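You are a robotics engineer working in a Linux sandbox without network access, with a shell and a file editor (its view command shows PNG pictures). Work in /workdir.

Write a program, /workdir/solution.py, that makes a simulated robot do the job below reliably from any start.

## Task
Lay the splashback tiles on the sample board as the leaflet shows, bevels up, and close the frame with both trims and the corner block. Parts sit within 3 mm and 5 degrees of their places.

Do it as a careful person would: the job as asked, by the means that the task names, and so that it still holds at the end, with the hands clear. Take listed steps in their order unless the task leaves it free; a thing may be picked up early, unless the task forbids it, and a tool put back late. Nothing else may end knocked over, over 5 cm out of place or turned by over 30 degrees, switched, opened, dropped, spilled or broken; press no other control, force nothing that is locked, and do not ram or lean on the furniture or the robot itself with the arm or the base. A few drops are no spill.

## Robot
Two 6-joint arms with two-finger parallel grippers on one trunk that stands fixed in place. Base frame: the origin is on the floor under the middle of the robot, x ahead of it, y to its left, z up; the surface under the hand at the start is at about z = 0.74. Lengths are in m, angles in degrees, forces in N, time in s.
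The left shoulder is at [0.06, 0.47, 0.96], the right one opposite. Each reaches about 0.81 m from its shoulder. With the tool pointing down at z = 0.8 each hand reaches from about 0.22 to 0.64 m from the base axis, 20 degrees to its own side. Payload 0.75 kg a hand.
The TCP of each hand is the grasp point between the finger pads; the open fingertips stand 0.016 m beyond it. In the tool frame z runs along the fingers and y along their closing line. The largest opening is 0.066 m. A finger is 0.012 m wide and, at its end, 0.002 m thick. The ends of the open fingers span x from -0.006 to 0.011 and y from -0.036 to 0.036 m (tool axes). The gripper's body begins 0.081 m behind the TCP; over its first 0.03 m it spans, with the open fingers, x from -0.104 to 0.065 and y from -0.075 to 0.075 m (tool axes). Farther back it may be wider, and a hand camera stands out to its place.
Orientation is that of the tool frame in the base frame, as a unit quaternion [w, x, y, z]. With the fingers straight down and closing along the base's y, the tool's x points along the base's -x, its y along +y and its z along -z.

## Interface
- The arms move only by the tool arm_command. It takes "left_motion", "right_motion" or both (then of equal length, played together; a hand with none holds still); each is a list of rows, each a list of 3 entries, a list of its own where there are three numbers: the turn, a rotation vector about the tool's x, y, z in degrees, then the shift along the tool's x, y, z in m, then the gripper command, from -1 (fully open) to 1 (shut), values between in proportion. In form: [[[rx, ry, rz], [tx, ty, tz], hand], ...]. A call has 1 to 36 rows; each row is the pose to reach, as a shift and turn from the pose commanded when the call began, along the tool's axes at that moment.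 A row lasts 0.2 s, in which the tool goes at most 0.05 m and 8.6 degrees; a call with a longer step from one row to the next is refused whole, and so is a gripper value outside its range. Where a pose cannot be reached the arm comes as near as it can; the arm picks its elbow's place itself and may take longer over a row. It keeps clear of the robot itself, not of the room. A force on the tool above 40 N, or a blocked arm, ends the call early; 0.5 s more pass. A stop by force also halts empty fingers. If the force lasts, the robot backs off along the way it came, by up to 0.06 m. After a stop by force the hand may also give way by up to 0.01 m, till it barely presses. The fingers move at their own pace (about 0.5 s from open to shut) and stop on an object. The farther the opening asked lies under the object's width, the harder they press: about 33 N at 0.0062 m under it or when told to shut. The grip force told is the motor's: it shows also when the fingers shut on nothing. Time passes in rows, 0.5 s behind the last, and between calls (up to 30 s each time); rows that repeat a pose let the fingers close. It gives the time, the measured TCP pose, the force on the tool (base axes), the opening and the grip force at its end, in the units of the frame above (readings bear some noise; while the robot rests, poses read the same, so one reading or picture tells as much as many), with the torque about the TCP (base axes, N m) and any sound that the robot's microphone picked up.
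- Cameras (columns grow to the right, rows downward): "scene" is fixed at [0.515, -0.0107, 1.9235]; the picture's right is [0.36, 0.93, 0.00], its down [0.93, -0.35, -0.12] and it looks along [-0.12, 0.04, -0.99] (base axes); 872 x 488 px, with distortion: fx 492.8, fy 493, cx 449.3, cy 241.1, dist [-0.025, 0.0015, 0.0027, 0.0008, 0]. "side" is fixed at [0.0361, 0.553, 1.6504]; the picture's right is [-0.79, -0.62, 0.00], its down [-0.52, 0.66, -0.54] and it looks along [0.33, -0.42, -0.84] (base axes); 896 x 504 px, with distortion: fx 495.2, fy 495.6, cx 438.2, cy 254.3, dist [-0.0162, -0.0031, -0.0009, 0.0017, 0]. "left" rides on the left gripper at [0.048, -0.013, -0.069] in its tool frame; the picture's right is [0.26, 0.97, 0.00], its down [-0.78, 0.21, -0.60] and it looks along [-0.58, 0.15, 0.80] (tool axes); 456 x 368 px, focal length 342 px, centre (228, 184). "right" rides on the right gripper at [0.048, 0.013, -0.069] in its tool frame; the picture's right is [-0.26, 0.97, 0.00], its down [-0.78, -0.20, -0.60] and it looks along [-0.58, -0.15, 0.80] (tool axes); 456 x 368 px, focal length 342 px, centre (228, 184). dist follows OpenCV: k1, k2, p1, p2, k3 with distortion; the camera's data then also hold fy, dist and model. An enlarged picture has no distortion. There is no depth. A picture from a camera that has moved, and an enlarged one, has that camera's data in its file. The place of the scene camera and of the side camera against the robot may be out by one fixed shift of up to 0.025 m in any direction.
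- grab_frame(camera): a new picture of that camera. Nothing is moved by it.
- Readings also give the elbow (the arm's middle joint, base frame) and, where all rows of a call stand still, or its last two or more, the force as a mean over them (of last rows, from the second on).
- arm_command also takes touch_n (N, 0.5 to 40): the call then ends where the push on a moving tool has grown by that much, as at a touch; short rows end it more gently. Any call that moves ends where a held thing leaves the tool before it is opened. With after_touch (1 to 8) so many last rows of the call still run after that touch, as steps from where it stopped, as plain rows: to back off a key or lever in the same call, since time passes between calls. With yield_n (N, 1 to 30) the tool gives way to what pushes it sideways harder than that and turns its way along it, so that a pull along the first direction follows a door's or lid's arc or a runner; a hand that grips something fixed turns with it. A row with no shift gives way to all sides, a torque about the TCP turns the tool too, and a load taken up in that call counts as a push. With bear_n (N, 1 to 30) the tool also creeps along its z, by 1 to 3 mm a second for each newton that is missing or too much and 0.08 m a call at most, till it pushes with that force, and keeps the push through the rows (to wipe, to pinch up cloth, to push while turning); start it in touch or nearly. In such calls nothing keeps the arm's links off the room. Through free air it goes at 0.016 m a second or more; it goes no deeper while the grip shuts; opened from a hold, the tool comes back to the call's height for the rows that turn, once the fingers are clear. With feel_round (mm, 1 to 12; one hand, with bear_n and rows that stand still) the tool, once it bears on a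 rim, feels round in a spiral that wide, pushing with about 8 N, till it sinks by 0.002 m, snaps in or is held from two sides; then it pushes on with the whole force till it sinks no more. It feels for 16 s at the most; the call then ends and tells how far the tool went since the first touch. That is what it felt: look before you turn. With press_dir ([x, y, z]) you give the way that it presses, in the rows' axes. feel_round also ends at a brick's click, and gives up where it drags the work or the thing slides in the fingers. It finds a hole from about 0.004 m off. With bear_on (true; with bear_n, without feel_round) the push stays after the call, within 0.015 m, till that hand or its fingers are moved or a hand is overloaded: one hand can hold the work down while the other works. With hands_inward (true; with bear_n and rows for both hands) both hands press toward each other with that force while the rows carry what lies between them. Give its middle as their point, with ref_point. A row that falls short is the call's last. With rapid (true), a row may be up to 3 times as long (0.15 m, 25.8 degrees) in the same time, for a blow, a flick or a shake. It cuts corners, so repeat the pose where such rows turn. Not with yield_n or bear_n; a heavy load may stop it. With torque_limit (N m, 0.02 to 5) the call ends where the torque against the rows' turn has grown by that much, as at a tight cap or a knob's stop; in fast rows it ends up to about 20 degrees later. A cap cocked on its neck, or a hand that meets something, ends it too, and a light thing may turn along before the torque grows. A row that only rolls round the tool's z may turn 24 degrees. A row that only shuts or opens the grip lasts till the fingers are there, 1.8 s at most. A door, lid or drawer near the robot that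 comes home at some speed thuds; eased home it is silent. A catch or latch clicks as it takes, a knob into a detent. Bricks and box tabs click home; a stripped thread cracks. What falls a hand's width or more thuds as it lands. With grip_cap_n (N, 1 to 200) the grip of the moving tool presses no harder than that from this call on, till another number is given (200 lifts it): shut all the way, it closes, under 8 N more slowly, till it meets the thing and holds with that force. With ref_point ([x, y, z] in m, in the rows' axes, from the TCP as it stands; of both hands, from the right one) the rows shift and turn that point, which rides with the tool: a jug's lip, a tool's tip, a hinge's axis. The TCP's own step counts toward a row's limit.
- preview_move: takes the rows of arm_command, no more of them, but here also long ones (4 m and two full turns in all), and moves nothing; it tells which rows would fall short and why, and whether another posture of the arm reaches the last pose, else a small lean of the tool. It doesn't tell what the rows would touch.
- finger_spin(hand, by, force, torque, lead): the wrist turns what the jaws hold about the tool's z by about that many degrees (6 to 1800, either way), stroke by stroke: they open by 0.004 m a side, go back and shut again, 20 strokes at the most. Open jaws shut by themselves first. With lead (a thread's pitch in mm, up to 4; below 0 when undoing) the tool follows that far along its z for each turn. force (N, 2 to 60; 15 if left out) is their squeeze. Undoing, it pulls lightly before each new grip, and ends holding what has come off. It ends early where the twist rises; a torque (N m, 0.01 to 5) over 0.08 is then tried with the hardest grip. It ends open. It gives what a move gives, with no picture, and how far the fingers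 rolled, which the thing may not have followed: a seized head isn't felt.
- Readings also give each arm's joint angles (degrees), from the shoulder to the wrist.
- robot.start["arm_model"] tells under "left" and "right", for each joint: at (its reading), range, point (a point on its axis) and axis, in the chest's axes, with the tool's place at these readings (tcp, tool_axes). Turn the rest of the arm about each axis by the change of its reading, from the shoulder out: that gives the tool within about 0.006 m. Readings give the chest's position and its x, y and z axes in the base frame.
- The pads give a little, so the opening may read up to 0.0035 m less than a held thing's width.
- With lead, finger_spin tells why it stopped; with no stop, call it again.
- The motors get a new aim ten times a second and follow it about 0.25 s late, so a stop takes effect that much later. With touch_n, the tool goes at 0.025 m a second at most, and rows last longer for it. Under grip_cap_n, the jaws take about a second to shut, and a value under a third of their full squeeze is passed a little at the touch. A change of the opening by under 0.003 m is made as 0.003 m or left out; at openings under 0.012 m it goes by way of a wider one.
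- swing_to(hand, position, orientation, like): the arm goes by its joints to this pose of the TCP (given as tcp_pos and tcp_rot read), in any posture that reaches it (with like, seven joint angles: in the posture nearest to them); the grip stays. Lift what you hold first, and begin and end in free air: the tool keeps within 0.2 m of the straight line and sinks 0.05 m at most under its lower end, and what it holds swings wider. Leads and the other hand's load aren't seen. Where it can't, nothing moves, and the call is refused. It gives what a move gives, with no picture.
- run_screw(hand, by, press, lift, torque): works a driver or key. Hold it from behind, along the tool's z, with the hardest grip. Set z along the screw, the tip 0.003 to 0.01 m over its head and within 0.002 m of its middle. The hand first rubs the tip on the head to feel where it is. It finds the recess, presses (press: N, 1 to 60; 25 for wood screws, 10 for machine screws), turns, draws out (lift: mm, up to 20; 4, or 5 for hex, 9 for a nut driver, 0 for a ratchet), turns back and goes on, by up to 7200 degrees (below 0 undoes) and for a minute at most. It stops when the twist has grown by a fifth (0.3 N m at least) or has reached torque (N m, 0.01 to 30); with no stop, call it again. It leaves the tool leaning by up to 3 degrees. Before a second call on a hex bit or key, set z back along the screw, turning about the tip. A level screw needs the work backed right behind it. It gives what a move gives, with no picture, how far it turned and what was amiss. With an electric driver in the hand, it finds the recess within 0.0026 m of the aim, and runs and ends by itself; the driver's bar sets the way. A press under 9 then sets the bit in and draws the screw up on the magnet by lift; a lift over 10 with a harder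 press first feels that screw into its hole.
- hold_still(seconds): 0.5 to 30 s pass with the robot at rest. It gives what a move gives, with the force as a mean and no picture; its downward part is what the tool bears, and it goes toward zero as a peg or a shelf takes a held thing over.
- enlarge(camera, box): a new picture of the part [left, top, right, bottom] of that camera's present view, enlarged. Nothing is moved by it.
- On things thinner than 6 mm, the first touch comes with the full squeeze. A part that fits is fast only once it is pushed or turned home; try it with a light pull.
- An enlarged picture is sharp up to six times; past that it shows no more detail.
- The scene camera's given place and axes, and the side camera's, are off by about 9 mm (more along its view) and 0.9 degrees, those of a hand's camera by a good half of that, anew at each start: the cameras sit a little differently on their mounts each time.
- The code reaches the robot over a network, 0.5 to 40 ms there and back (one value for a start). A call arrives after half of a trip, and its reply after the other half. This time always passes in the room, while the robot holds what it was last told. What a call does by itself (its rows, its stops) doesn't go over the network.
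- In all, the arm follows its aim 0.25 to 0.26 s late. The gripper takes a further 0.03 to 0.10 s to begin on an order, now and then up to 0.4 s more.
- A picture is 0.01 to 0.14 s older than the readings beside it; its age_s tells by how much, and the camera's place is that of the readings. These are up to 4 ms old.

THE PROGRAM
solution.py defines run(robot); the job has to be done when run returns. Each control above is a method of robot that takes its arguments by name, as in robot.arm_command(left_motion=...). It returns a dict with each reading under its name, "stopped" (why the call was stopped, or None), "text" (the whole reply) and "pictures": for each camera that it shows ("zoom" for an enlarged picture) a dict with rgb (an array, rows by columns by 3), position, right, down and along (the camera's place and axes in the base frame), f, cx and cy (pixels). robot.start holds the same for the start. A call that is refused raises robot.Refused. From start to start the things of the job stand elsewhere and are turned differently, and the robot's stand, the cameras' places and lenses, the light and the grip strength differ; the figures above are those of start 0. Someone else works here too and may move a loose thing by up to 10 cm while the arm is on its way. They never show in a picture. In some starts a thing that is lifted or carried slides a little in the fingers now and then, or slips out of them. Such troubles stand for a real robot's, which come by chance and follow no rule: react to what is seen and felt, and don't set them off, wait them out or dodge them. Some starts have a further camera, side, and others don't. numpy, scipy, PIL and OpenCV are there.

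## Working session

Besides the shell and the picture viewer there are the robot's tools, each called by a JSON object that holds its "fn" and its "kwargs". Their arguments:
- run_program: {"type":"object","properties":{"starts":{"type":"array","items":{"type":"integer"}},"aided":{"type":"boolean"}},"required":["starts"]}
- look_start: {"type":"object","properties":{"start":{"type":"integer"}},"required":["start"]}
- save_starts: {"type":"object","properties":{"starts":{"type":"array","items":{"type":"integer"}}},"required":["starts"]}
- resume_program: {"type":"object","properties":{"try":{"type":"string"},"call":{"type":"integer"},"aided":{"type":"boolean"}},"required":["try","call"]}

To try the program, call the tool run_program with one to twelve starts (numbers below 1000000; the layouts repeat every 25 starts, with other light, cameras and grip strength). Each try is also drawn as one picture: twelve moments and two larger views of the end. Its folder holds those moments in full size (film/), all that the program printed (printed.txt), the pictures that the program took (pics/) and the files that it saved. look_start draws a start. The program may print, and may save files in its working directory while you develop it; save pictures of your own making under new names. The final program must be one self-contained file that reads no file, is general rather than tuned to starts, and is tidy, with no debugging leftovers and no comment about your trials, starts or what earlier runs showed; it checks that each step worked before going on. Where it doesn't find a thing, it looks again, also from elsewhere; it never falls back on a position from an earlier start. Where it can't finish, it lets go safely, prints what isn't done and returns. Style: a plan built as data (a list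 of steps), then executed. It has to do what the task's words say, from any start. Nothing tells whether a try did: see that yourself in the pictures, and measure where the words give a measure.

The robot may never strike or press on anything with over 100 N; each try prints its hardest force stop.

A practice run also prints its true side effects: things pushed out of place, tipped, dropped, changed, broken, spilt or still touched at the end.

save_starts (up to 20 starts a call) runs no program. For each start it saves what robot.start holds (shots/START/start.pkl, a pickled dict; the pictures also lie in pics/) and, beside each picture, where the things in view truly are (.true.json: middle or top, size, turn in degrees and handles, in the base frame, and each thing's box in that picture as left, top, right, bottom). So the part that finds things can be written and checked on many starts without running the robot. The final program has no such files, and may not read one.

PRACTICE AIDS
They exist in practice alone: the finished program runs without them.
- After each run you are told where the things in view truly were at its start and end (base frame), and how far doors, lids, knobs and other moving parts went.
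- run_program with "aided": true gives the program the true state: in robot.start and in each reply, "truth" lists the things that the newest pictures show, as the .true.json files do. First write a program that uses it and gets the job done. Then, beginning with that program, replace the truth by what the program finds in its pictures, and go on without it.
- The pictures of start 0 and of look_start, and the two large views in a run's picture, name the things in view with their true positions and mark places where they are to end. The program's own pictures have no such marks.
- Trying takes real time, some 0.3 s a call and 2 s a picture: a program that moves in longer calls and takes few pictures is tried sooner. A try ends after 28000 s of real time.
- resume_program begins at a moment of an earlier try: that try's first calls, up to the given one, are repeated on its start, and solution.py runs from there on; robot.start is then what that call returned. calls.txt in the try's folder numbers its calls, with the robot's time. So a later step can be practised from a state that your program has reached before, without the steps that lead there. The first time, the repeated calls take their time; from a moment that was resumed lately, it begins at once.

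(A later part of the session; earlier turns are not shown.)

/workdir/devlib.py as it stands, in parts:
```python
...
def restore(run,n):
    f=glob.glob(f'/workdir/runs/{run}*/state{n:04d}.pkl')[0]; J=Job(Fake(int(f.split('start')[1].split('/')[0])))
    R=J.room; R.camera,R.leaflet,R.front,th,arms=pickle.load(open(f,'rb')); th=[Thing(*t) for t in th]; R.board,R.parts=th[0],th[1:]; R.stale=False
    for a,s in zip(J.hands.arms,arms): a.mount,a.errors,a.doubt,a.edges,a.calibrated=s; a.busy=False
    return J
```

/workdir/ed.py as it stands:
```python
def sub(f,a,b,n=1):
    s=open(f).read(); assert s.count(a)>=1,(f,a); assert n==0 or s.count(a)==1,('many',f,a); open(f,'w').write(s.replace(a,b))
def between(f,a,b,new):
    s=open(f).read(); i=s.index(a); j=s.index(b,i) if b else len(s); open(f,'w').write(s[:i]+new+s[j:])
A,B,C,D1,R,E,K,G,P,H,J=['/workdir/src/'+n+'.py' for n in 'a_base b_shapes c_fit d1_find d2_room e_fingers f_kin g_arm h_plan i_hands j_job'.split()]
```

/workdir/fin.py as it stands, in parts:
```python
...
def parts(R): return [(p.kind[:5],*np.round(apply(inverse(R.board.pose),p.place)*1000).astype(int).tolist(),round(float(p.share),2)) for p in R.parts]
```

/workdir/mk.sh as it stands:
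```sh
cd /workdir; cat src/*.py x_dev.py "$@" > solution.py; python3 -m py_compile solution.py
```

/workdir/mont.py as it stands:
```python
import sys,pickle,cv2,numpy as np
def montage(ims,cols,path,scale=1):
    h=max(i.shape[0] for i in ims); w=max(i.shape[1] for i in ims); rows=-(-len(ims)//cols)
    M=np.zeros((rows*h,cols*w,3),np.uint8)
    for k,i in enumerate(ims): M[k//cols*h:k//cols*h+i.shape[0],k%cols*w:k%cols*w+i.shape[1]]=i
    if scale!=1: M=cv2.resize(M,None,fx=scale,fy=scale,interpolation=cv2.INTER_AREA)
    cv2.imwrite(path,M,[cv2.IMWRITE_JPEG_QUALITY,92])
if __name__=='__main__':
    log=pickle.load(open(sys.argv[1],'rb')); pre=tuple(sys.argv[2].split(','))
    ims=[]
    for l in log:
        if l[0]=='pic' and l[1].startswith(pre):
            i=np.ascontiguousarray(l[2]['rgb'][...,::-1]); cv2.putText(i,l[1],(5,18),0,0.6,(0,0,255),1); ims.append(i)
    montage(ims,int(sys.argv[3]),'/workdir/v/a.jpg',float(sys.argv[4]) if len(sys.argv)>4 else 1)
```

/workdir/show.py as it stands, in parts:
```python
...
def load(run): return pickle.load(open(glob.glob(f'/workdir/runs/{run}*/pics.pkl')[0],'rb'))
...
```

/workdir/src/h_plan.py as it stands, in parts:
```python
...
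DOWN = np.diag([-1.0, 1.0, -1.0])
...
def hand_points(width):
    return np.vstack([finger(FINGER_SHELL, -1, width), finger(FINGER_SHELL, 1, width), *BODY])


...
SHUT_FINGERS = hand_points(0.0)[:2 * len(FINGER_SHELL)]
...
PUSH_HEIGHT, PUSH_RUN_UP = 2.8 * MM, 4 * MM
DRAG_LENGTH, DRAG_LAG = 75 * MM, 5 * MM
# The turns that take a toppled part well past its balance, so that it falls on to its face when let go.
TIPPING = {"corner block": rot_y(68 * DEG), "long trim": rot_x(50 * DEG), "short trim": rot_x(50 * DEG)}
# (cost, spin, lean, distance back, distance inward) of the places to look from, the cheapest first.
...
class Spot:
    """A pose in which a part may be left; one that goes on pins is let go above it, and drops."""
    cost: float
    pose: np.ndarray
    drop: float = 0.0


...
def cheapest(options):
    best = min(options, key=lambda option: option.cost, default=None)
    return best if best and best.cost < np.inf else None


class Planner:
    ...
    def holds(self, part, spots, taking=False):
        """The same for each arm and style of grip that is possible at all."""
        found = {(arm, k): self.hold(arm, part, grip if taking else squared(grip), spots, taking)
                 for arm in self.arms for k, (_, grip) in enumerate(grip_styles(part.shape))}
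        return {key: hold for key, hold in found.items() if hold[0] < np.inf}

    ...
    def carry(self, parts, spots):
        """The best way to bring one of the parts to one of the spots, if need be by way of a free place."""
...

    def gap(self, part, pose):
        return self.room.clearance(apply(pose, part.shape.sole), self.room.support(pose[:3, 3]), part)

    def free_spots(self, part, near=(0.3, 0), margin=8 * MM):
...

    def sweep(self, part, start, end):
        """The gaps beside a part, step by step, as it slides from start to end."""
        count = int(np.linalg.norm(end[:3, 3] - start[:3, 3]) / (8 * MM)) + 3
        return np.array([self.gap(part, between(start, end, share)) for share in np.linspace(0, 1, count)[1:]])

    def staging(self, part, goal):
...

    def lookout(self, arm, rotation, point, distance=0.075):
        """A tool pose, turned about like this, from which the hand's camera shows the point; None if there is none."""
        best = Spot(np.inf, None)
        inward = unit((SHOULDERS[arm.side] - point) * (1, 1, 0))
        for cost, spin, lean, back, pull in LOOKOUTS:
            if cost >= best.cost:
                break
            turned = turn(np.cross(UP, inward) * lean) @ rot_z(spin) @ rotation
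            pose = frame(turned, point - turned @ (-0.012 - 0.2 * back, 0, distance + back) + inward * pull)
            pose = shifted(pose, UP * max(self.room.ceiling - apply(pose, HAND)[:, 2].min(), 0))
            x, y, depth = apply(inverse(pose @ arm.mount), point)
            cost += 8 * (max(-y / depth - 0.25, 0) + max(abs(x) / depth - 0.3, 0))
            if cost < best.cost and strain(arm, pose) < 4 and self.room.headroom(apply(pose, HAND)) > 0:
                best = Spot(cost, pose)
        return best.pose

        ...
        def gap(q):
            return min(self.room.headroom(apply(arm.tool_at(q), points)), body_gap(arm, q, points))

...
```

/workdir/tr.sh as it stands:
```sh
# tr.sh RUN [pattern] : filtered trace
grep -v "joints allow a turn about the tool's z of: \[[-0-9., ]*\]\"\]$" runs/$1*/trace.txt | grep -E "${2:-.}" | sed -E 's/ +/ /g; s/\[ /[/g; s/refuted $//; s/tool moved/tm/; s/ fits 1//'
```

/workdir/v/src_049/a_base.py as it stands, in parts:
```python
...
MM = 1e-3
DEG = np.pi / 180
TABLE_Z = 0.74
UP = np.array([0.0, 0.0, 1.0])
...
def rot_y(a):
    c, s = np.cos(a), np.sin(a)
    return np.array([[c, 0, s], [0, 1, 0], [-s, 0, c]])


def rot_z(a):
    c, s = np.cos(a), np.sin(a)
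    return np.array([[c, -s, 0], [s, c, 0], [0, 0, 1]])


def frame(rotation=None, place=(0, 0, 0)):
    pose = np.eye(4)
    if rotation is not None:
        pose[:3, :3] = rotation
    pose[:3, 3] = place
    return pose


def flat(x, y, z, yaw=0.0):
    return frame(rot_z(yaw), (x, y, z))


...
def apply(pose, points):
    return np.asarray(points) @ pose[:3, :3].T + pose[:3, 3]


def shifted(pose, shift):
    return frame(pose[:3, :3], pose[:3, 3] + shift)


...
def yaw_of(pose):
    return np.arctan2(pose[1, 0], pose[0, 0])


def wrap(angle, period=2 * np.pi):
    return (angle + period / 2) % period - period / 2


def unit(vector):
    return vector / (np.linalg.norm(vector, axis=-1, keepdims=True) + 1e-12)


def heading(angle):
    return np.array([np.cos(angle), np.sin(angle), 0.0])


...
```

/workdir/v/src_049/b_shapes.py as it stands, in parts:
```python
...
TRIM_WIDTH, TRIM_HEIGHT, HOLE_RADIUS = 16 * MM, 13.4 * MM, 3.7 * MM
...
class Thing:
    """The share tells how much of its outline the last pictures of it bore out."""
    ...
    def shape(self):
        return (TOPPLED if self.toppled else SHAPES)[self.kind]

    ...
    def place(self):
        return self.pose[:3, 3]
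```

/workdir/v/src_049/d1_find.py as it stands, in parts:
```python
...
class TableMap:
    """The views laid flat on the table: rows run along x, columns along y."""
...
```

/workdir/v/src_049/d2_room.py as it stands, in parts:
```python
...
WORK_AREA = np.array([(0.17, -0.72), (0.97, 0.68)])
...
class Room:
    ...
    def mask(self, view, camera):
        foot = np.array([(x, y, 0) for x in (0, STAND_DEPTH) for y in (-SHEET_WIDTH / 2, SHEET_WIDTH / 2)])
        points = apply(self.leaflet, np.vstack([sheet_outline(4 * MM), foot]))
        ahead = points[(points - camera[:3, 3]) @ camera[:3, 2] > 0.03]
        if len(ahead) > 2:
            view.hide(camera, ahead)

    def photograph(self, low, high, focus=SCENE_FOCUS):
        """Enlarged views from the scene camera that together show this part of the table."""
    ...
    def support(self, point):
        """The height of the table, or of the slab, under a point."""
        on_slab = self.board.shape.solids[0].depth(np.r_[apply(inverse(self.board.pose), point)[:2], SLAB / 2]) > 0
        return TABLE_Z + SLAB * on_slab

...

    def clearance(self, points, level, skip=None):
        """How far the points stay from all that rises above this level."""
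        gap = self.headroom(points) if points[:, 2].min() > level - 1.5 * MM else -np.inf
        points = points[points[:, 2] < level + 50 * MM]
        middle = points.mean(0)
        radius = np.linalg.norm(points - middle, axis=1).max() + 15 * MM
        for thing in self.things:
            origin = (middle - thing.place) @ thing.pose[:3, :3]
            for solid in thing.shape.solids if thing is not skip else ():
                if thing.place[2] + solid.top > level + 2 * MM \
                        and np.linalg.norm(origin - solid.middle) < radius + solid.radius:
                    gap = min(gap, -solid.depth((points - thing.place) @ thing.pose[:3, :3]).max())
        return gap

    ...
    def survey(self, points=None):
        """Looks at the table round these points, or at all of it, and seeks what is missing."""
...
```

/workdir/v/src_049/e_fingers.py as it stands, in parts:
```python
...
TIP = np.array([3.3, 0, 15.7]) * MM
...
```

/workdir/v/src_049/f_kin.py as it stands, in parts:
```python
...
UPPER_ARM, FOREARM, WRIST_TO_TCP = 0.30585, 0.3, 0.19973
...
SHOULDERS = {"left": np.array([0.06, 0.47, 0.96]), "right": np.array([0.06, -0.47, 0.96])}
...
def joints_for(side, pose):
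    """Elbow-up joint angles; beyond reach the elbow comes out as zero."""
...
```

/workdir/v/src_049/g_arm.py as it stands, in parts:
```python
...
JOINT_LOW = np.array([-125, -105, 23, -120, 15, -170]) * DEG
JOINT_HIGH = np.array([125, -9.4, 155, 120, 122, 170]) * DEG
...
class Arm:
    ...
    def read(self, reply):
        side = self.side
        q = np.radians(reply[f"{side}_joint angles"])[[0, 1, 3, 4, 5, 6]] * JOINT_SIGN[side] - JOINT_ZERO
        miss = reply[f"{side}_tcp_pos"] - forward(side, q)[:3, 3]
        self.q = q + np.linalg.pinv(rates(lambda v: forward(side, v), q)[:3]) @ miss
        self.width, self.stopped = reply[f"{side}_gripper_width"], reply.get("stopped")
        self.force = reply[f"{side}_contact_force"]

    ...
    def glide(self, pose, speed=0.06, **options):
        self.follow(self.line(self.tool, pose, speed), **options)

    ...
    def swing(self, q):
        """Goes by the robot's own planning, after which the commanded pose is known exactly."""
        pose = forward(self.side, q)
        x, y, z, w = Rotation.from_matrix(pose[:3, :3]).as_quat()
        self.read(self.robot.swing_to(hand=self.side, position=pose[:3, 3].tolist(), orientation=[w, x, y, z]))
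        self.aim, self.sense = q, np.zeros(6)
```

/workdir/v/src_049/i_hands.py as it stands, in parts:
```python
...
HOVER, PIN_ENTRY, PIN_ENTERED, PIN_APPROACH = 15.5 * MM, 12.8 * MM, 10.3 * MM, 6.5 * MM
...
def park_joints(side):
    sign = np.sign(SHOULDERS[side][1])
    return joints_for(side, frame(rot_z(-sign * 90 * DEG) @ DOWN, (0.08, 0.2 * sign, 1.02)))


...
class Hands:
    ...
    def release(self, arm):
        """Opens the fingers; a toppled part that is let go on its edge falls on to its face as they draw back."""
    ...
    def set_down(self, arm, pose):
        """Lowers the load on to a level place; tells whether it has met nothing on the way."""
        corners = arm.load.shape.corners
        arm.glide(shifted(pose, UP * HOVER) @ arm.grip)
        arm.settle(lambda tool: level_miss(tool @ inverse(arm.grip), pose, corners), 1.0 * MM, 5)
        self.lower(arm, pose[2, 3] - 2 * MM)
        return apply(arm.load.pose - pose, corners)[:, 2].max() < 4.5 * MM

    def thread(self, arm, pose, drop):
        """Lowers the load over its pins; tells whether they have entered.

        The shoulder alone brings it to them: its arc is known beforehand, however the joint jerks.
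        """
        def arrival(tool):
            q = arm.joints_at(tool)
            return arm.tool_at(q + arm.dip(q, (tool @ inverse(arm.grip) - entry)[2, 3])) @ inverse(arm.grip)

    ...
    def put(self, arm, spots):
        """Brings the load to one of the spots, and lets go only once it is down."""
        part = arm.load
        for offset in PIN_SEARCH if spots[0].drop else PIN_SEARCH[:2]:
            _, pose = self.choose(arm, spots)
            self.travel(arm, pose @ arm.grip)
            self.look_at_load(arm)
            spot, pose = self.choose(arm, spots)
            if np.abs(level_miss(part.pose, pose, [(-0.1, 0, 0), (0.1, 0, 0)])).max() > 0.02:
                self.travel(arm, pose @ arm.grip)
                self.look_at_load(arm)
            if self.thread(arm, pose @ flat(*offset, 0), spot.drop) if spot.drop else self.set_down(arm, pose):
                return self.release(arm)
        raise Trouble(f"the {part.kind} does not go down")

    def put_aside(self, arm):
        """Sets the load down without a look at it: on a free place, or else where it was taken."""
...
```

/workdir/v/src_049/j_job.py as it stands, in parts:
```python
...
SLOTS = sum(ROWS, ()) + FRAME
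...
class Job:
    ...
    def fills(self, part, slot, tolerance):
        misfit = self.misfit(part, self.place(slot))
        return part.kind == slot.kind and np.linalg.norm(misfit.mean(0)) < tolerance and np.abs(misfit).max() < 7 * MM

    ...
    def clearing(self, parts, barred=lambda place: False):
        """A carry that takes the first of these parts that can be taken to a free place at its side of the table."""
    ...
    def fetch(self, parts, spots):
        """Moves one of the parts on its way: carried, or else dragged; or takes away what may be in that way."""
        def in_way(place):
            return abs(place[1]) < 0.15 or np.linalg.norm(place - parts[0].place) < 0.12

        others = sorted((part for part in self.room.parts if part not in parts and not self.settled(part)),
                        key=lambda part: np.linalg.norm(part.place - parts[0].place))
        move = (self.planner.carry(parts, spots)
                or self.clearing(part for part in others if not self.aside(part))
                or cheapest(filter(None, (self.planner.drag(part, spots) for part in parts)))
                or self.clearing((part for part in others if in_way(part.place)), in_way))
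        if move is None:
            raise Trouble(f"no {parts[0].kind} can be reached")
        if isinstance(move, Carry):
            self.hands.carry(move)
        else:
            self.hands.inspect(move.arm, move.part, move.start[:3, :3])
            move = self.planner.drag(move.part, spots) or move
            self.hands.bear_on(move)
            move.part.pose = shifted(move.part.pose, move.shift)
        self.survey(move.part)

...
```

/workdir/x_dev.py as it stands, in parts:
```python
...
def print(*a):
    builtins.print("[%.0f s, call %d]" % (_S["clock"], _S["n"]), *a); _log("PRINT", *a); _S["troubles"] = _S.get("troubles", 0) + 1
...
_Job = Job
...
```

```bash
cd /workdir && bash tr.sh 049_start221 'CARRY|BEAR|bear_on|PRINT|DROP|DO|trouble' | cut -c1-200 | tail -42; cat > t100.py <<'E'
from devlib import *
import sys
run=sys.argv[1]; last={}
for f in sorted(glob.glob(f'runs/{run}/state*.pkl')):
    n=int(f[-8:-4]); R=restore(run,n).room
    far=[(p.kind,(p.place[:2]*1000).round().tolist()) for p in R.parts if p.place[0]>0.7]
    if far!=last and str(far)[:400]!=str(last)[:400]: print(n,far)
    last=far
E
python3 t100.py 049_start221 | cut -c1-200 | awk 'NR%3==1'
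```

```text
 0.0 0 DO ('prepare', [])
 79.8 43 DO ('lay', ['the black tile in row 1, place 1'])
 79.8 43 CARRY left black tile [594.8 443.1 740. ] cost 3.2 tilt 37 off 0 spots 77
 232.1 130 DO ('lay', ['the black tile in row 1, place 2'])
 232.1 130 CARRY right black tile [392.5 -301.1 740. ] cost 4.9 tilt 35 off 0 spots 54
 376.8 213 DO ('lay', ['the black tile in row 1, place 3'])
 376.8 213 CARRY left black tile [476.5 230.5 740. ] cost 3.0 tilt 12 off 0 spots 1
 401.4 228 CARRY right black tile [462.2 30.1 751.6] cost 2.8 tilt 30 off 0 spots 73
 534.3 309 DO ('check', ['the black tile in row 1, place 1'])
 587.3 357 DO ('lay', ['the half tile in row 2, place 1'])
 587.3 357 CARRY right half tile [608.5 -262.3 740. ] cost 1.4 tilt 12 off 0 spots 1
 616.5 375 CARRY left half tile [475.6 -28.3 751.6] cost 1.2 tilt 22 off 0 spots 73
 680.3 415 DO ('lay', ['the grey tile in row 2, place 2'])
 680.3 415 CARRY left grey tile [604.2 273. 740. ] cost 2.3 tilt 37 off 0 spots 85
 762.3 464 DO ('lay', ['the grey tile in row 2, place 3'])
 762.3 464 CARRY left grey tile [380.8 247.8 740. ] cost 4.7 tilt 43 off 0 spots 85
 855.7 516 DO ('lay', ['the half tile in row 2, place 4'])
 855.7 516 CARRY right half tile [551.1 -447.6 740. ] cost 1.0 tilt 22 off 0 spots 79
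 872.6 523 DROP half tile b(-119.5 -221.7 41.9 | 0.1 0.3 -16.3)
 876.4 526 !! trouble in carry dropped for a test
 876.4 526 PRINT Trouble: dropped for a test.
 884.1 539 CARRY right half tile [539.9 -78. 756. ] cost 1.0 tilt 22 off 0 spots 79
 950.5 580 DO ('check', ['the half tile in row 2, place 1'])
 950.5 589 DO ('lay', ['the black tile in row 3, place 1'])
 950.5 589 CARRY left black tile [382.2 400.3 740. ] cost 1.0 tilt 12 off 0 spots 57
1016.6 627 DO ('lay', ['the green tile in row 3, place 2'])
1016.6 627 CARRY right green tile [396.5 -472. 740. ] cost 1.6 tilt 35 off 0 spots 78
1082.7 664 DO ('lay', ['the black tile in row 3, place 3'])
1092.0 666 BEAR_ON left at [720.6 233.6 762.7] shift [-65. 37.5 0. ] tilt 40
1106.8 673 bear_on: height -10.4
1115.0 677 CARRY right long trim [374.9 -27.4 740. ] cost 0.0 tilt 0 off 0 spots 120
1152.8 692 PRINT Trouble: no black tile can be reached.
1152.8 701 PRINT Trouble: no black tile can be reached.
1152.8 710 PRINT Trouble: no black tile can be reached.
1152.8 719 PRINT Trouble: no black tile can be reached.
1228.3 759 PRINT Trouble: no black tile can be reached.
1237.8 772 PRINT Trouble: no black tile can be reached.
1237.8 781 PRINT Trouble: no black tile can be reached.
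1237.8 790 PRINT Trouble: no black tile can be reached.
1237.8 799 PRINT Trouble: no black tile can be reached.
1237.8 799 PRINT Not done: the black tile in row 3, place 3; the half tile in row 4, place 1; the grey tile in row 4, place 2; the grey tile in row 4, place 3; the half tile in row 4, place 4; the cor
11 [('black tile', [722.0, 229.0]), ('grey tile', [724.0, 506.0]), ('short trim', [768.0, -364.0])]
```

View /workdir/runs/049_start221/film.png

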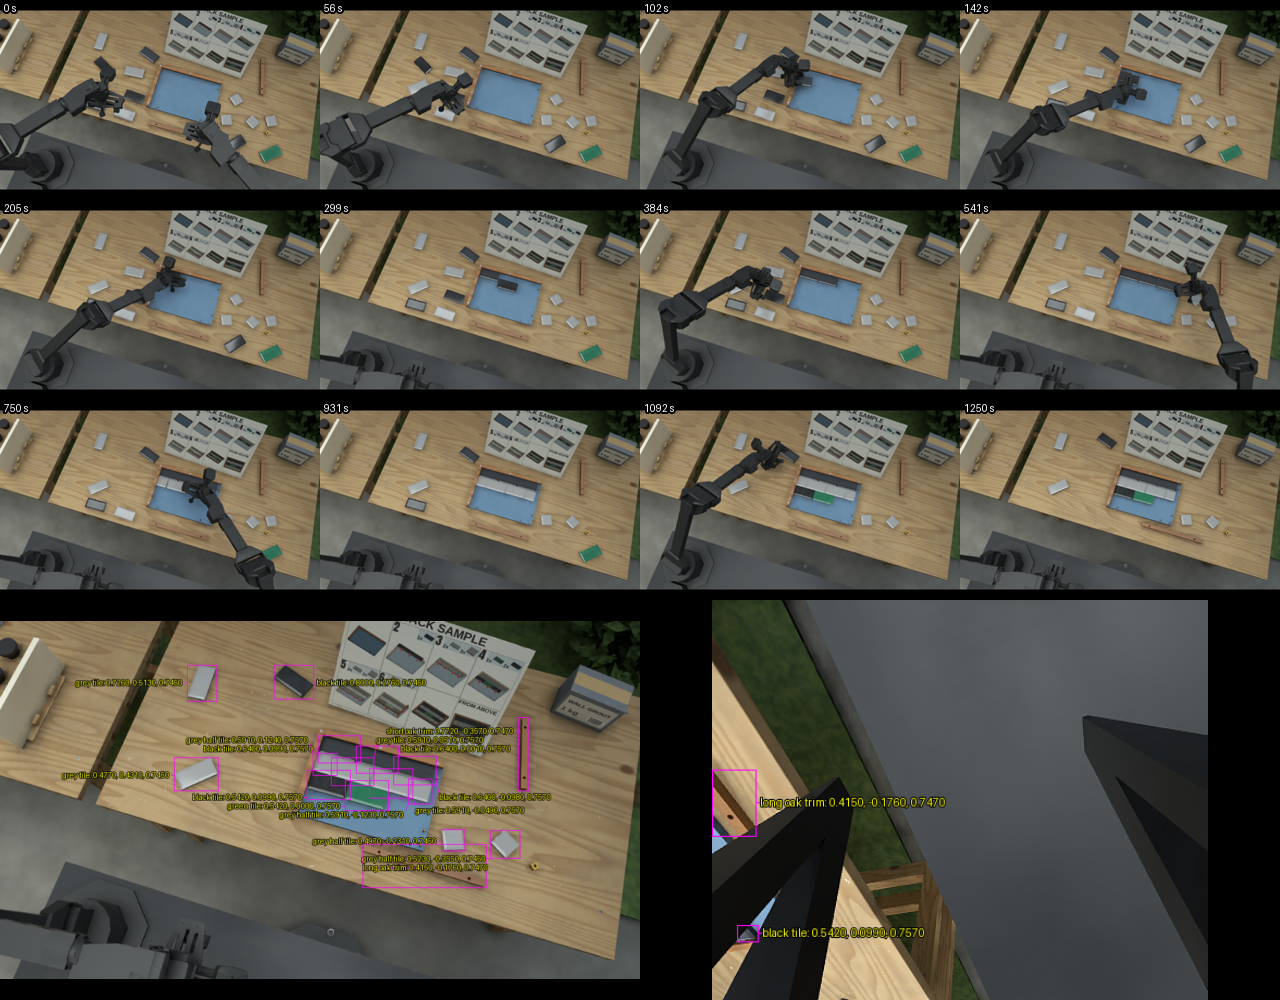

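```bash
cd /workdir && bash tr.sh 049_start221 | awk '$2>=660 && $2<=680' | sed -E 's/laid: .*//' | cut -c1-240; cat > t101.py <<'E'
from devlib import *
import sys
J=restore('049_start221',701); R=J.room; P=J.planner
t=[p for p in R.parts if p.kind=='black tile' and p.place[0]>0.7][0]
print(t.place,np.degrees(yaw_of(t.pose)),[(a.side,a.errors[6:9]/MM,np.hypot(*(t.place-SHOULDERS[a.side]-a.errors[6:9])[:2])) for a in J.hands.arms])
print('leaflet',R.leaflet[:3,3],np.degrees(yaw_of(R.leaflet)), 'arm',UPPER_ARM,FOREARM,WRIST_TO_TCP,SHOULDERS,TIP)
a=J.hands.arms[0]
c=apply(t.pose,t.shape.corners); print(c, np.hypot(*(c-SHOULDERS['left']-a.errors[6:9]).T[:2]))
# greatest reach of the fingertip by tilt
for tilt in (30,40,46,50,55,60,65,70,75):
    rot=rot_y(-tilt*DEG)@DOWN
    best=0
    for r in np.arange(0.6,0.9,0.002):
        tip=np.r_[SHOULDERS['left'][:2]+(r,0),TABLE_Z+0.0095]
        pose=frame(rot,tip-rot@TIP); q=joints_for('left',pose)
        if (q>JOINT_LOW).all() and (q<JOINT_HIGH).all(): best=r; z=apply(pose,hand_points(0.))[len(SHUT_FINGERS):,2].min()-TABLE_Z; qq=q
    print(tilt,round(best,3),'body height',round(z/MM,1),qq/DEG)
E
python3 t101.py
```

```text
1075.7 660 settle x1 [0.4] -> [0.]
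1075.7 660 settle x0 [0.] -> [0.]
1076.8 661 glide: miss [0.5 2.5 3.5] rot [0.3 -0.3 -0. ] F [11.5 8.2 -4.1]
1082.7 664 survey: pics to #170; 17 parts, missing []; 
1082.7 664 DO ('lay', ['the black tile in row 3, place 3'])
1092.0 666 look#171 True share 1.00 of 69 tm [0.4 -0. -0.4] [0. 0. -0.1] black tile [56. 13.] [56. 13.] vs guess [0.6 0.3 0. -0. -0. 0.2] b(60.6 87.2 0.0 | -0.0 -0.0 69.1) 
1092.0 666 BEAR_ON left at [720.6 233.6 762.7] shift [-65. 37.5 0. ] tilt 40
1095.8 668 look#172 True share 0.96 of 56 tm [0.7 -0.1 0.8] [-0. -0.1 0. ] 
1097.2 669 set_fingers: asked 0.0 width 0.0 force 20.2
1098.0 670 settle x1 [1.7 -2. ] -> [1.9 -0.6]
1099.7 671 glide: miss [1. 0.1 0.1] rot [-0. -0.1 0. ] F [-11.2 2.8 3.3]
1106.8 673 bear_on: height -10.4
1115.0 677 survey: pics to #173; 17 parts, missing []; 
1115.0 677 CARRY right long trim [374.9 -27.4 740. ] cost 0.0 tilt 0 off 0 spots 120
1134.7 679 look#174 True share 0.93 of 232 tm [-0.1 -0.4 0.3] [0. 0.1 0. ] long trim [127. 11.] [133. 11.] vs guess [0.2 1.6 -0. -0. 0. 0.2] b(-286.3 -167.9 -0.0 | -0.0 -0.0 91.4) slot[-79.3 -19. -11.6] max 82.9 
1134.7 679 TAKE 
[0.8  0.27 0.74] 68.44666711065862 [('left', array([-3.47, -3.88, -0.88]), np.float64(0.7671293422533343)), ('right', array([-2.45, -4.91, -1.23]), np.float64(1.0493575432161764))]
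leaflet [ 0.74 -0.05  0.74] -4.057308183320782 arm 0.30585 0.3 0.19973 {'left': array([0.06, 0.47, 0.96]), 'right': array([ 0.06, -0.47,  0.96])} [0.   0.   0.02]
[[0.8  0.21 0.74]
 [0.84 0.31 0.74]
 [0.79 0.32 0.74]
 [0.76 0.23 0.74]] [0.79 0.8  0.75 0.74]
30 0.696 body height 41.3 [  0.   -10.19  24.94   0.    45.25   0.  ]
40 0.722 body height 24.5 [ 0.   -9.71 28.16  0.   31.55  0.  ]
46 0.734 body height 14.1 [ 0.   -9.45 30.69  0.   22.76  0.  ]
50 0.738 body height 7.2 [ 0.   -9.97 34.07  0.   15.91  0.  ]
55 0 body height 7.2 [ 0.   -9.97 34.07  0.   15.91  0.  ]
60 0 body height 7.2 [ 0.   -9.97 34.07  0.   15.91  0.  ]
65 0 body height 7.2 [ 0.   -9.97 34.07  0.   15.91  0.  ]
70 0 body height 7.2 [ 0.   -9.97 34.07  0.   15.91  0.  ]
75 0 body height 7.2 [ 0.   -9.97 34.07  0.   15.91  0.  ]
```

```bash
cd /workdir && cat runs/046_start221/printed.txt; cat > t102.py <<'E'
# loose parts that changed place between surveys without having been carried or dragged
from devlib import *
import re
tot=0; seen=set()
for d in sorted(glob.glob('runs/0[2-4]*_start*')):
    fs=sorted(glob.glob(d+'/state*.pkl'))
    if len(fs)<10 or not os.path.exists(d+'/trace.txt'): continue
    tr=open(d+'/trace.txt').read().split('\n'); tot+=1; s=int(d.split('start')[1]); seen.add(s)
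    last=None
    for f in fs:
        n=int(f[-8:-4])
        try: th=[Thing(*t) for t in pickle.load(open(f,'rb'))[3]]
        except Exception as e: break
        if len(th)<18: continue
        if last:
            L=[l for l in tr if l[7:11].strip().isdigit() and last[0]<=int(l[7:11])<=n]
            gone=[p for p in last[1][1:] if not any(q.kind==p.kind and np.linalg.norm(q.place-p.place)<0.012 for q in th)]
            new=[p for p in th[1:] if not any(q.kind==p.kind and np.linalg.norm(q.place-p.place)<0.012 for q in last[1])]
            took=sum('take: width' in l for l in L); dragged=[float(l.split('height')[1]) for l in L if 'bear_on: height' in l]
            pushed=sum('PUSH' in l for l in L)
            for p in gone:
                for q in new:
                    dist=np.linalg.norm((q.place-p.place)[:2])
                    if q.kind==p.kind and 0.03<dist<0.115 and (len(gone)>took+pushed+sum(h>-6 for h in dragged)):
                        r=lambda x:min(np.hypot(*(x.place-s_)[:2]) for s_ in SHOULDERS.values())
                        print(d[5:],n,p.kind,(p.place[:2]*1e3).round(),'->',(q.place[:2]*1e3).round(),'d %.0f r %.0f -> %.0f'%(dist*1e3,r(p)*1e3,r(q)*1e3),'turn %.0f'%(wrap(yaw_of(q.pose)-yaw_of(p.pose),p.shape.period)/DEG),'took',took,'pushed',pushed,dragged)
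        last=(n,th)
print(tot,'runs',len(seen),'starts')
E
python3 t102.py | cut -c1-170
```

```text
All tiles are laid and the frame is closed.
021_start12 95 black tile [357. 297.] -> [331. 261.] d 44 r 343 -> 342 turn -0 took 0 pushed 0 []
022_start3 280 black tile [476. -29.] -> [536. -68.] d 71 r 606 -> 623 turn -1 took 0 pushed 0 []
024_start102 100 black tile [464. 149.] -> [435. 102.] d 55 r 516 -> 526 turn 1 took 0 pushed 0 []
029_start104 192 long trim [ 339. -147.] -> [312. -70.] d 81 r 427 -> 473 turn -0 took 0 pushed 0 []
030_start111 202 black tile [475.  30.] -> [501. -38.] d 73 r 604 -> 618 turn 1 took 0 pushed 0 []
032_start128 512 black tile [358. 430.] -> [368. 343.] d 87 r 301 -> 333 turn 1 took 0 pushed 0 []
033_start112 93 black tile [345. 316.] -> [318. 360.] d 52 r 324 -> 280 turn 1 took 0 pushed 0 []
033_start123 191 half tile [ 508. -404.] -> [ 508. -348.] d 56 r 453 -> 465 turn -2 took 0 pushed 0 []
034_start132 234 black tile [657. 338.] -> [647. 276.] d 63 r 612 -> 618 turn 1 took 0 pushed 0 []
034_start141 60 black tile [ 325. -532.] -> [ 333. -586.] d 55 r 272 -> 297 turn -1 took 0 pushed 0 []
035_start135 106 black tile [509. 254.] -> [540. 251.] d 30 r 499 -> 527 turn 0 took 0 pushed 0 []
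035_start173 351 grey tile [515. 220.] -> [452. 234.] d 64 r 519 -> 457 turn 2 took 0 pushed 0 []
036_start179 135 black tile [ 456. -499.] -> [ 515. -488.] d 60 r 397 -> 455 turn -1 took 0 pushed 0 []
037_start180 93 black tile [ 381. -383.] -> [ 305. -408.] d 80 r 333 -> 253 turn -1 took 0 pushed 0 []
041_start188 138 black tile [ 301. -168.] -> [ 276. -150.] d 30 r 386 -> 386 turn 2 took 0 pushed 0 []
041_start201 59 black tile [330. 396.] -> [333. 485.] d 89 r 280 -> 274 turn 0 took 0 pushed 0 []
042_start16 94 black tile [450. 113.] -> [418.  88.] d 40 r 528 -> 523 turn 1 took 0 pushed 0 []
045_start205 66 black tile [617. 399.] -> [685. 335.] d 94 r 562 -> 640 turn -6 took 0 pushed 0 []
045_start214 59 black tile [535. 286.] -> [572. 237.] d 61 r 509 -> 562 turn -0 took 0 pushed 0 []
048_start206 1073 grey tile [420.  91.] -> [416. 170.] d 80 r 523 -> 466 turn -18 took 0 pushed 0 [-6.1]
048_start218 341 half tile [ 399. -244.] -> [ 495. -218.] d 99 r 408 -> 503 turn -2 took 0 pushed 0 []
048_start218 631 green tile [426.  -7.] -> [389.  -7.] d 36 r 590 -> 568 turn -0 took 1 pushed 0 []
048_start218 631 black tile [424.  91.] -> [435.  10.] d 82 r 525 -> 594 turn -2 took 1 pushed 0 []
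048_start218 631 black tile [435.  22.] -> [424. 106.] d 85 r 585 -> 515 turn 3 took 1 pushed 0 []
048_start218 1081 green tile [389.  -7.] -> [426.  -8.] d 36 r 568 -> 590 turn 1 took 2 pushed 0 []
048_start218 1081 black tile [435.  10.] -> [424.  91.] d 82 r 594 -> 526 turn 1 took 2 pushed 0 []
049_start206 63 black tile [487. 252.] -> [540. 233.] d 56 r 480 -> 535 turn -3 took 0 pushed 0 []
049_start221 677 black tile [722. 229.] -> [798. 269.] d 86 r 704 -> 765 turn -0 took 0 pushed 0 [-10.4]
105 runs 83 starts
```

```bash
cd /workdir && grep -h "CARRY.*long trim" runs/0[3-4]*/trace.txt | grep -oE "off -?[0-9]+" | sort | uniq -c; python3 - <<'E'
from ed import *
sub(R,"def clearance(self, points, level, skip=None):","def clearance(self, points, level, *skipped):")
sub(R,"for solid in thing.shape.solids if thing is not skip else ():","for solid in thing.shape.solids if thing not in skipped else ():")
sub(P,'''    """A pose in which a part may be left; one that goes on pins is let go above it, and drops."""
    cost: float
    pose: np.ndarray
    drop: float = 0.0
''','''    """A pose to which a part may be brought.

    One that goes on pins is let go above it, and drops; one that serves as a rake slides on from it.
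    """
    cost: float
    pose: np.ndarray
    drop: float = 0.0
    slide: np.ndarray = None
''')
sub(P,'''    def gap(self, part, pose):
        return self.room.clearance(apply(pose, part.shape.sole), self.room.support(pose[:3, 3]), part)
''','''    def gap(self, part, pose, *skipped):
        return self.room.clearance(apply(pose, part.shape.sole), self.room.support(pose[:3, 3]), part, *skipped)
''')
sub(P,'''    def sweep(self, part, start, end):''','''    def sweep(self, part, start, end, *skipped):''')
sub(P,'''        return np.array([self.gap(part, between(start, end, share)) for share in np.linspace(0, 1, count)[1:]])
''','''        return np.array([self.gap(part, between(start, end, share), *skipped)
                         for share in np.linspace(0, 1, count)[1:]])
''')
sub(P,'''    def lookout(self, arm, rotation''','''    def rake(self, trim, part):
        """A carry that lays the trim slantwise beside a part that is out of reach, to sweep it nearer."""
        inward = min(((shoulder - part.place) * (1, 1, 0) for shoulder in SHOULDERS.values()), key=np.linalg.norm)
        corners, spots = apply(part.pose, part.shape.corners) - part.place, []
        slants = np.arange(15, 56, 5) * DEG if np.linalg.norm(inward) > FAR else ()
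        for side, slant, length in itertools.product((-1, 1), slants, (0.09, 0.07, 0.05)):
            yaw = np.arctan2(inward[1], inward[0]) + side * slant
            along, ahead = heading(yaw), heading(yaw - side * 90 * DEG)
            first = corners[np.argmin(corners @ ahead)]
            tip = ahead * (first @ ahead - TRIM_WIDTH) + along * (min(first @ along, 0) - RAKE_OVERHANG)
            pose = flat(*(part.place + tip + along * trim.shape.size[0] / 2)[:2], TABLE_Z, yaw)
            slide = rot_z(side * RAKE_SKEW) @ ahead * length
            if self.sweep(trim, pose, shifted(pose, slide), part).min() > 10 * MM \\
                    and self.sweep(part, part.pose, shifted(part.pose, slide), trim).min() > 0:
                spots.append(Spot(8 - slide @ unit(inward) / 0.012, pose, slide=slide))
        return self.carry([trim], spots) if spots else None

    def lookout(self, arm, rotation''')
sub(P,'''DRAG_LENGTH, DRAG_LAG = 75 * MM, 5 * MM
''','''DRAG_LENGTH, DRAG_LAG = 75 * MM, 5 * MM
FAR, RAKE_OVERHANG, RAKE_SKEW = 0.7, 20 * MM, 20 * DEG
''')
sub(H,'''            if self.thread(arm, pose @ flat(*offset, 0), spot.drop) if spot.drop else self.set_down(arm, pose):
                return self.release(arm)
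''','''            if self.thread(arm, pose @ flat(*offset, 0), spot.drop) if spot.drop else self.set_down(arm, pose):
                return self.release(arm) if spot.slide is None else self.rake(arm, spot.slide)
''')
sub(H,'''    def thread(self, arm, pose, drop):''','''    def rake(self, arm, slide):
        """Sweeps the load over the table and sets it aside; what it has swept along has to be sought again."""
        self.room.stale = True
        for shift in (slide, UP * HOVER - slide / 10):
            arm.glide(shifted(arm.tool, shift), 0.03, free=False)
        self.put_aside(arm)

    def thread(self, arm, pose, drop):''')
sub(J,'''        move = (self.planner.carry(parts, spots)
''','''        rakes = [part for part in self.room.parts if part.kind == "long trim" and part not in parts]
        move = (self.planner.carry(parts, spots)
''')
sub(J,'''                or self.clearing((part for part in others if in_way''','''                or cheapest(filter(None, (self.planner.rake(trim, parts[0]) for trim in rakes)))
                or self.clearing((part for part in others if in_way''')
sub(J,'''"""Moves one of the parts on its way: carried, or else dragged; or takes away what may be in that way."""''','''"""Moves one of the parts on its way: carried, dragged or raked; or takes away what may be in that way."""''')
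E
cat > t103.py <<'E'
from devlib import *
import time
J=restore('049_start221',677); R=J.room; P=J.planner
t=[p for p in R.parts if p.kind=='black tile' and p.place[0]>0.7][0]
trim=[p for p in R.parts if p.kind=='long trim'][0]
t0=time.time(); c=P.rake(trim,t); print(time.time()-t0)
print(c.cost,c.arm.side,len(c.spots),apply(c.grip,TIP)/MM,np.degrees(np.arccos(-c.grip[2,2])))
for s in c.spots:
    h=P.holds(trim,[s]); print(round(s.cost,1),s.pose[:2,3]/MM,round(np.degrees(yaw_of(s.pose))),s.slide[:2]/MM,len(h),min((round(v[0],1) for v in h.values()),default=None))
E
python3 t103.py
```

```text
      3 off -89
    174 off 0
1.1203253269195557
4.403965712397374 left 12 [0.   0.   9.25] 29.999999999999993
3.7 [736.07 384.1 ] 150 [-69.2  -57.55] 63 3.8
4.7 [736.07 384.1 ] 150 [-53.82 -44.76] 63 4.7
5.6 [736.07 384.1 ] 150 [-38.44 -31.97] 63 5.7
3.2 [743.3  392.75] 145 [-73.95 -51.3 ] 57 3.2
4.3 [743.3  392.75] 145 [-57.52 -39.9 ] 57 4.3
5.3 [743.3  392.75] 145 [-41.08 -28.5 ] 57 5.4
3.7 [674.25 198.53] 180 [-30.41  84.71] 72 3.7
4.7 [674.25 198.53] 180 [-23.65  65.88] 72 4.7
5.6 [674.25 198.53] 180 [-16.9   47.06] 72 5.6
3.2 [676.08 187.4 ] -175 [-37.68  81.73] 12 4.0
4.3 [676.08 187.4 ] -175 [-29.31  63.57] 12 5.1
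5.3 [676.08 187.4 ] -175 [-20.93  45.41] 12 6.1
```

```bash
cd /workdir && bash mk.sh && sed -n 672,680p runs/049_start221/calls.txt | cut -c1-160
```

```text
672 1104.8 s arm_command
673 1106.8 s arm_command
674 1107.9 s arm_command
675 1114.2 s arm_command
676 1115.0 s swing_to
677 1115.0 s enlarge
678 1134.7 s arm_command
679 1134.7 s grab_frame
680 1136.1 s arm_command
```

{"fn": "resume_program", "kwargs": {"try": "049_start221", "call": 676}}

```text
start 221: the program ran to its end; ended at 2823 s after 701 calls; force stops 0; side effects: panel tile13 is still touched; picture: runs/050_start221/film.png
truly, at the start (base frame, m): black tile middle [0.385, 0.407, 0.745], turned 91.0 degrees; black tile middle [0.479, 0.237, 0.745], turned -94.0 degrees; black tile middle [0.396, -0.294, 0.745], turned 137.0 degrees; grey half tile middle [0.497, -0.231, 0.745], turned -71.0 degrees; grey tile middle [0.383, 0.254, 0.745], turned 87.0 degrees; grey tile middle [0.726, 0.513, 0.745], turned -177.0 degrees; grey half tile middle [0.523, -0.355, 0.745], turned 147.0 degrees; black tile middle [0.724, 0.236, 0.745], turned -111.0 degrees; green tile middle [0.4, -0.465, 0.745], turned 130.0 degrees; black tile middle [0.597, 0.45, 0.745], turned -119.0 degrees; grey half tile middle [0.554, -0.441, 0.745], turned 25.0 degrees; grey tile middle [0.477, 0.431, 0.745], turned -47.0 degrees; grey tile middle [0.607, 0.28, 0.745], turned -87.0 degrees; grey half tile middle [0.612, -0.255, 0.745], turned 136.0 degrees; short oak trim middle [0.772, -0.357, 0.747], turned 9.0 degrees; long oak trim middle [0.378, -0.02, 0.747], turned -89.0 degrees
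truly, at the end (base frame, m): black tile middle [0.542, 0.099, 0.757], turned 90.0 degrees; black tile middle [0.64, -0.098, 0.757], turned -90.0 degrees; black tile middle [0.64, 0.001, 0.757], turned 90.0 degrees; grey half tile middle [0.497, -0.231, 0.745], turned -71.0 degrees; grey tile middle [0.591, -0.052, 0.757], turned -90.0 degrees; grey tile middle [0.726, 0.513, 0.745], turned -177.0 degrees; grey half tile middle [0.523, -0.355, 0.745], turned 147.0 degrees; black tile middle [0.8, 0.276, 0.745], turned -112.0 degrees; green tile middle [0.542, 0.0, 0.757], turned 90.0 degrees; black tile middle [0.64, 0.099, 0.757], turned 90.0 degrees; grey half tile middle [0.591, -0.126, 0.757], turned 90.0 degrees; grey tile middle [0.477, 0.431, 0.745], turned -47.0 degrees; grey tile middle [0.591, 0.05, 0.757], turned -90.0 degrees; grey half tile middle [0.591, 0.125, 0.757], turned 90.0 degrees; short oak trim middle [0.772, -0.357, 0.747], turned 9.0 degrees; long oak trim middle [0.378, -0.02, 0.747], turned -89.0 degrees
[1216 s, call 50] Trouble: the fingers do not get down round the green tile.
[1420 s, call 134] Trouble: the fingers do not get down round the half tile.
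[1630 s, call 221] Trouble: the fingers do not get down round the green tile.
[1822 s, call 305] Trouble: the fingers do not get down round the half tile.
[1942 s, call 356] Trouble: the fingers do not get down round the green tile.
[2168 s, call 443] Trouble: the fingers do not get down round the green tile.
[2384 s, call 529] Trouble: the fingers do not get down round the green tile.
[2598 s, call 613] Trouble: the fingers do not get down round the green tile.
[2824 s, call 700] Trouble: the fingers do not get down round the green tile.
dev abort
cpu 817 s
```

```bash
cd /workdir && bash tr.sh 050_start221 | grep -vE 'glide|settle|set_fingers|follow' | head -60 | cut -c1-260
```

```text
 0.0 0 DO ('prepare', [])
1116.5 11 survey: pics to #8; 10 parts, missing ['black tile', 'grey tile', 'half tile']; laid: 8:1.9,-0.1/0.1
1116.5 11 CALIBRATE right
1149.8 17 look#9 True share 0.95 of 650 tm [-0.9 -6.6 -1.6] [-1.6 -0.9 -0.2] 
1154.4 19 look#10 True share 0.98 of 518 tm [-1.6 0.7 0.3] [-0.3 0.2 0. ] 
1157.6 21 look#11 True share 0.97 of 211 tm [1.7 1.1 0.1] [0.2 -0.1 -0.2] 
1166.4 24 look#12 True share 0.97 of 72 tm [0.4 0.2 -0.3] [0. 0.1 0.1] 
1171.2 26 look#13 True share 0.93 of 393 tm [-0.4 -1.2 0.2] [0.1 -0.3 0.1] 
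1171.2 26 calibrate: errors [0.7 0.2 -0.4 -2.5 0.7 1.8] [-2.4 -5.1 -1.9]
1171.2 26 CALIBRATE left
1184.2 34 look#14 True share 0.83 of 689 tm [-3.1 -7.3 0.8] [-3.3 2.2 4. ] 
1188.4 36 look#15 True share 0.95 of 346 tm [-0.4 -0.2 -0.7] [0.1 -0.3 0. ] 
1193.0 38 look#16 True share 0.99 of 84 tm [-2.3 -1.7 0.2] [-0. -0. 0.1] 
1203.0 41 look#17 True share 0.87 of 454 tm [0.8 0.3 0.3] [-0. -0.3 0.4] refuted ['half tile']
1205.7 43 look#18 True share 0.90 of 510 tm [-0.7 0.3 0.3] [-0.1 0.1 -0. ] 
1205.7 43 calibrate: errors [0.8 0. 0.5 -3.6 -0.8 -2.1] [-1. -3.1 1.1]
1205.7 43 DO ('lay', ['the black tile in row 1, place 1'])
1205.7 43 CARRY left green tile [540.1 -7.6 751.6] cost 1.7 tilt 43 off 0 spots 120
1211.1 45 look#19 True share 0.76 of 407 tm [-2. 0.7 -0.7] [0. -0.4 -0.2] green tile [56. 13.] [58. 13.] vs guess [-1.2 1.6 -0. 0. 0. 0.2] b(-123.6 -147.4 11.6 | 0.0 0.0 -89.7) slot[0.7 1.5 -0. ] max 1.6 refuted ['half tile']
1211.1 45 TAKE 
1213.0 47 look#20 True share 0.78 of 336 tm [0. 0.4 0.3] [-0.2 0.1 0. ] green tile [49. 11.] [49. 13.] vs guess [-0.3 -1. 0. -0. 0. -0.1] b(-123.9 -148.4 11.6 | 0.0 0.0 -89.9) slot[0.4 0.5 -0. ] max 0.5 refuted ['half tile']
1215.8 50 descend: miss [1. -4.4 4.5] rot [-0.7 -1.1 -0.3] F [-6.5 5.8 9.6]
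1215.8 50 !! trouble in take the fingers do not get down round the green tile
1215.8 50 !! trouble in carry the fingers do not get down round the green tile
1215.8 50 PRINT Trouble: the fingers do not get down round the green tile.
1215.8 50 LET_GO 
1224.2 63 survey: pics to #29; 10 parts, missing ['black tile', 'grey tile', 'half tile']; laid: 8:1.9,-0.1/0.0
1224.2 63 SCOUT 
1261.2 65 look#30 False share 0.00 of 52 tm [0.1 0.5 -0. ] [-0. 0.1 -0.1] refuted ['half tile']
1266.3 68 look#31 False share 0.50 of 52 tm [0. 0. -0.] [-0. 0. -0.] 
1271.7 71 look#32 False share 0.00 of 0 tm [0. 0. -0.] [-0. 0. -0.] 
1279.0 74 look#33 True share 0.89 of 137 tm [1. 0. 0.9] [0. -0.1 0.1] 
1283.9 77 look#34 True share 0.97 of 235 tm [-1.2 0.1 0. ] [-0. -0.1 0. ] 
1289.3 80 look#35 True share 1.00 of 156 tm [0.3 0.3 0.3] [0. 0. -0.] 
1296.8 83 look#36 True share 0.93 of 514 tm [1.1 0.8 0.2] [-0.1 -0.1 0. ] 
1304.4 86 look#37 True share 0.92 of 409 tm [-1.6 0.1 -0. ] [-0. 0.1 0.1] 
1311.2 89 look#38 True share 0.93 of 157 tm [0. -0.1 0. ] [0. -0. -0.] 
1322.4 94 look#39 True share 0.97 of 453 tm [1.1 -0.5 0.1] [0.1 0.1 -0.1] 
1329.4 97 look#40 True share 0.91 of 560 tm [0.6 0.2 0.2] [-0.1 0.1 -0. ] 
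1339.1 100 look#41 True share 0.85 of 411 tm [-0.5 -0.1 -0.6] [0. 0.1 0. ] refuted ['black tile']
1351.3 103 look#42 True share 0.81 of 731 tm [0.7 0.3 0.1] [-0. -0.1 0.1] 
1363.0 106 look#43 True share 0.71 of 520 tm [-1.4 -0.2 -0.1] [0.1 0. -0.1] refuted ['black tile']
1371.0 109 look#44 True share 0.73 of 241 tm [0.5 -0.4 0.4] [-0. -0. 0.] 
1378.5 112 look#45 True share 0.95 of 110 tm [0.1 -0.2 -0.6] [-0. 0. -0.1] 
1383.1 115 look#46 True share 1.00 of 239 tm [-0.5 -0.1 0.3] [-0. -0.1 0.1] 
1388.5 118 look#47 True share 0.98 of 93 tm [0.5 0.3 0.1] [0. 0. 0.] 
1395.3 121 look#48 False share 0.00 of 0 tm [-0.2 -0. -0.1] [0. 0. -0.] 
1400.1 124 look#49 False share 0.00 of 0 tm [-0. -0. -0.] [0. 0. -0.] 
1405.3 127 look#50 True share 0.97 of 29 tm [0.1 0.2 0.1] [0. -0. 0.] 
1405.3 128 scout: ['black tile', 'grey tile']
1405.3 128 CARRY left half tile [541.6 67.7 751.6] cost 0.5 tilt 22 off 0 spots 120
1415.6 130 look#51 True fits 8 share 0.73 of 541 tm [0.5 0.6 0.2] [0.1 -0. 0. ] half tile [13. 13.] [26. 13.] vs guess [-2.4 0.8 -0. 0. -0. 0.2] b(-123.2 -72.9 11.6 | 0.0 0.0 -89.8) slot[-48.5 -47.7 -0. ] max 48.5 refuted ['black tile']
1415.6 130 TAKE 
1418.0 132 look#52 True share 0.70 of 461 tm [-0.4 -0.3 -0.3] [-0.1 -0. -0. ] half tile [13. 12.] [26. 12.] vs guess [0.4 -0.4 0. -0. -0. 0.1] b(-122.8 -73.3 11.6 | 0.0 0.0 -89.7) slot[-48.1 -48.1 -0. ] max 48.2 
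1420.1 134 descend: miss [4.1 -2.5 7.4] rot [-0.6 -0.5 0.3] F [-12.1 9.3 11.5]
1420.1 134 !! trouble in take the fingers do not get down round the half tile
1420.1 134 !! trouble in carry the fingers do not get down round the half tile
1420.1 134 PRINT Trouble: the fingers do not get down round the half tile.
1420.1 134 LET_GO 
1428.4 147 survey: pics to #61; 12 parts, missing ['black tile', 'grey tile']; laid: 8:1.9,-0.1/-0.0 half:b(-29.3_-24.4_15.8_|_-0.1_11.1_1.2)
```

```bash
cd /workdir && cat > seed.py <<'E'
# python3 seed.py RUN N -> x_seed.py : dev hook that seeds a resumed run with a logged room
import sys,base64,glob
f=glob.glob(f'/workdir/runs/{sys.argv[1]}*/state{int(sys.argv[2]):04d}.pkl')[0]
open('x_seed.py','w').write('''
import base64
_SEED = base64.b64decode(%r)
_prepare = _Job.prepare
def prepare(self, step):
    R = self.room
    if R.board is not None: return _prepare(self, step)
    R.camera, R.leaflet, R.front, th, arms = pickle.loads(_SEED); th = [Thing(*t) for t in th]; R.board, R.parts = th[0], th[1:]
    for a, s in zip(self.hands.arms, arms):
        a.mount, a.errors, a.doubt, a.edges, a.calibrated = s; a.swing(park_joints(a.side)); a.busy = False
    views = R.photograph(*WORK_AREA)
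    for v in views: R.mask(v, R.camera)
    R.memory = TableMap(views, R.camera, *WORK_AREA).rgb
    self.begun.update(s for s in SLOTS if any(self.fills(p, s, 6.5 * MM) for p in R.parts))
    self.survey()
_Job.prepare = prepare
''' % base64.b64encode(open(f,'rb').read()))
E
python3 seed.py 049_start221 677 && bash mk.sh x_seed.py
```

```text
(no output)
```

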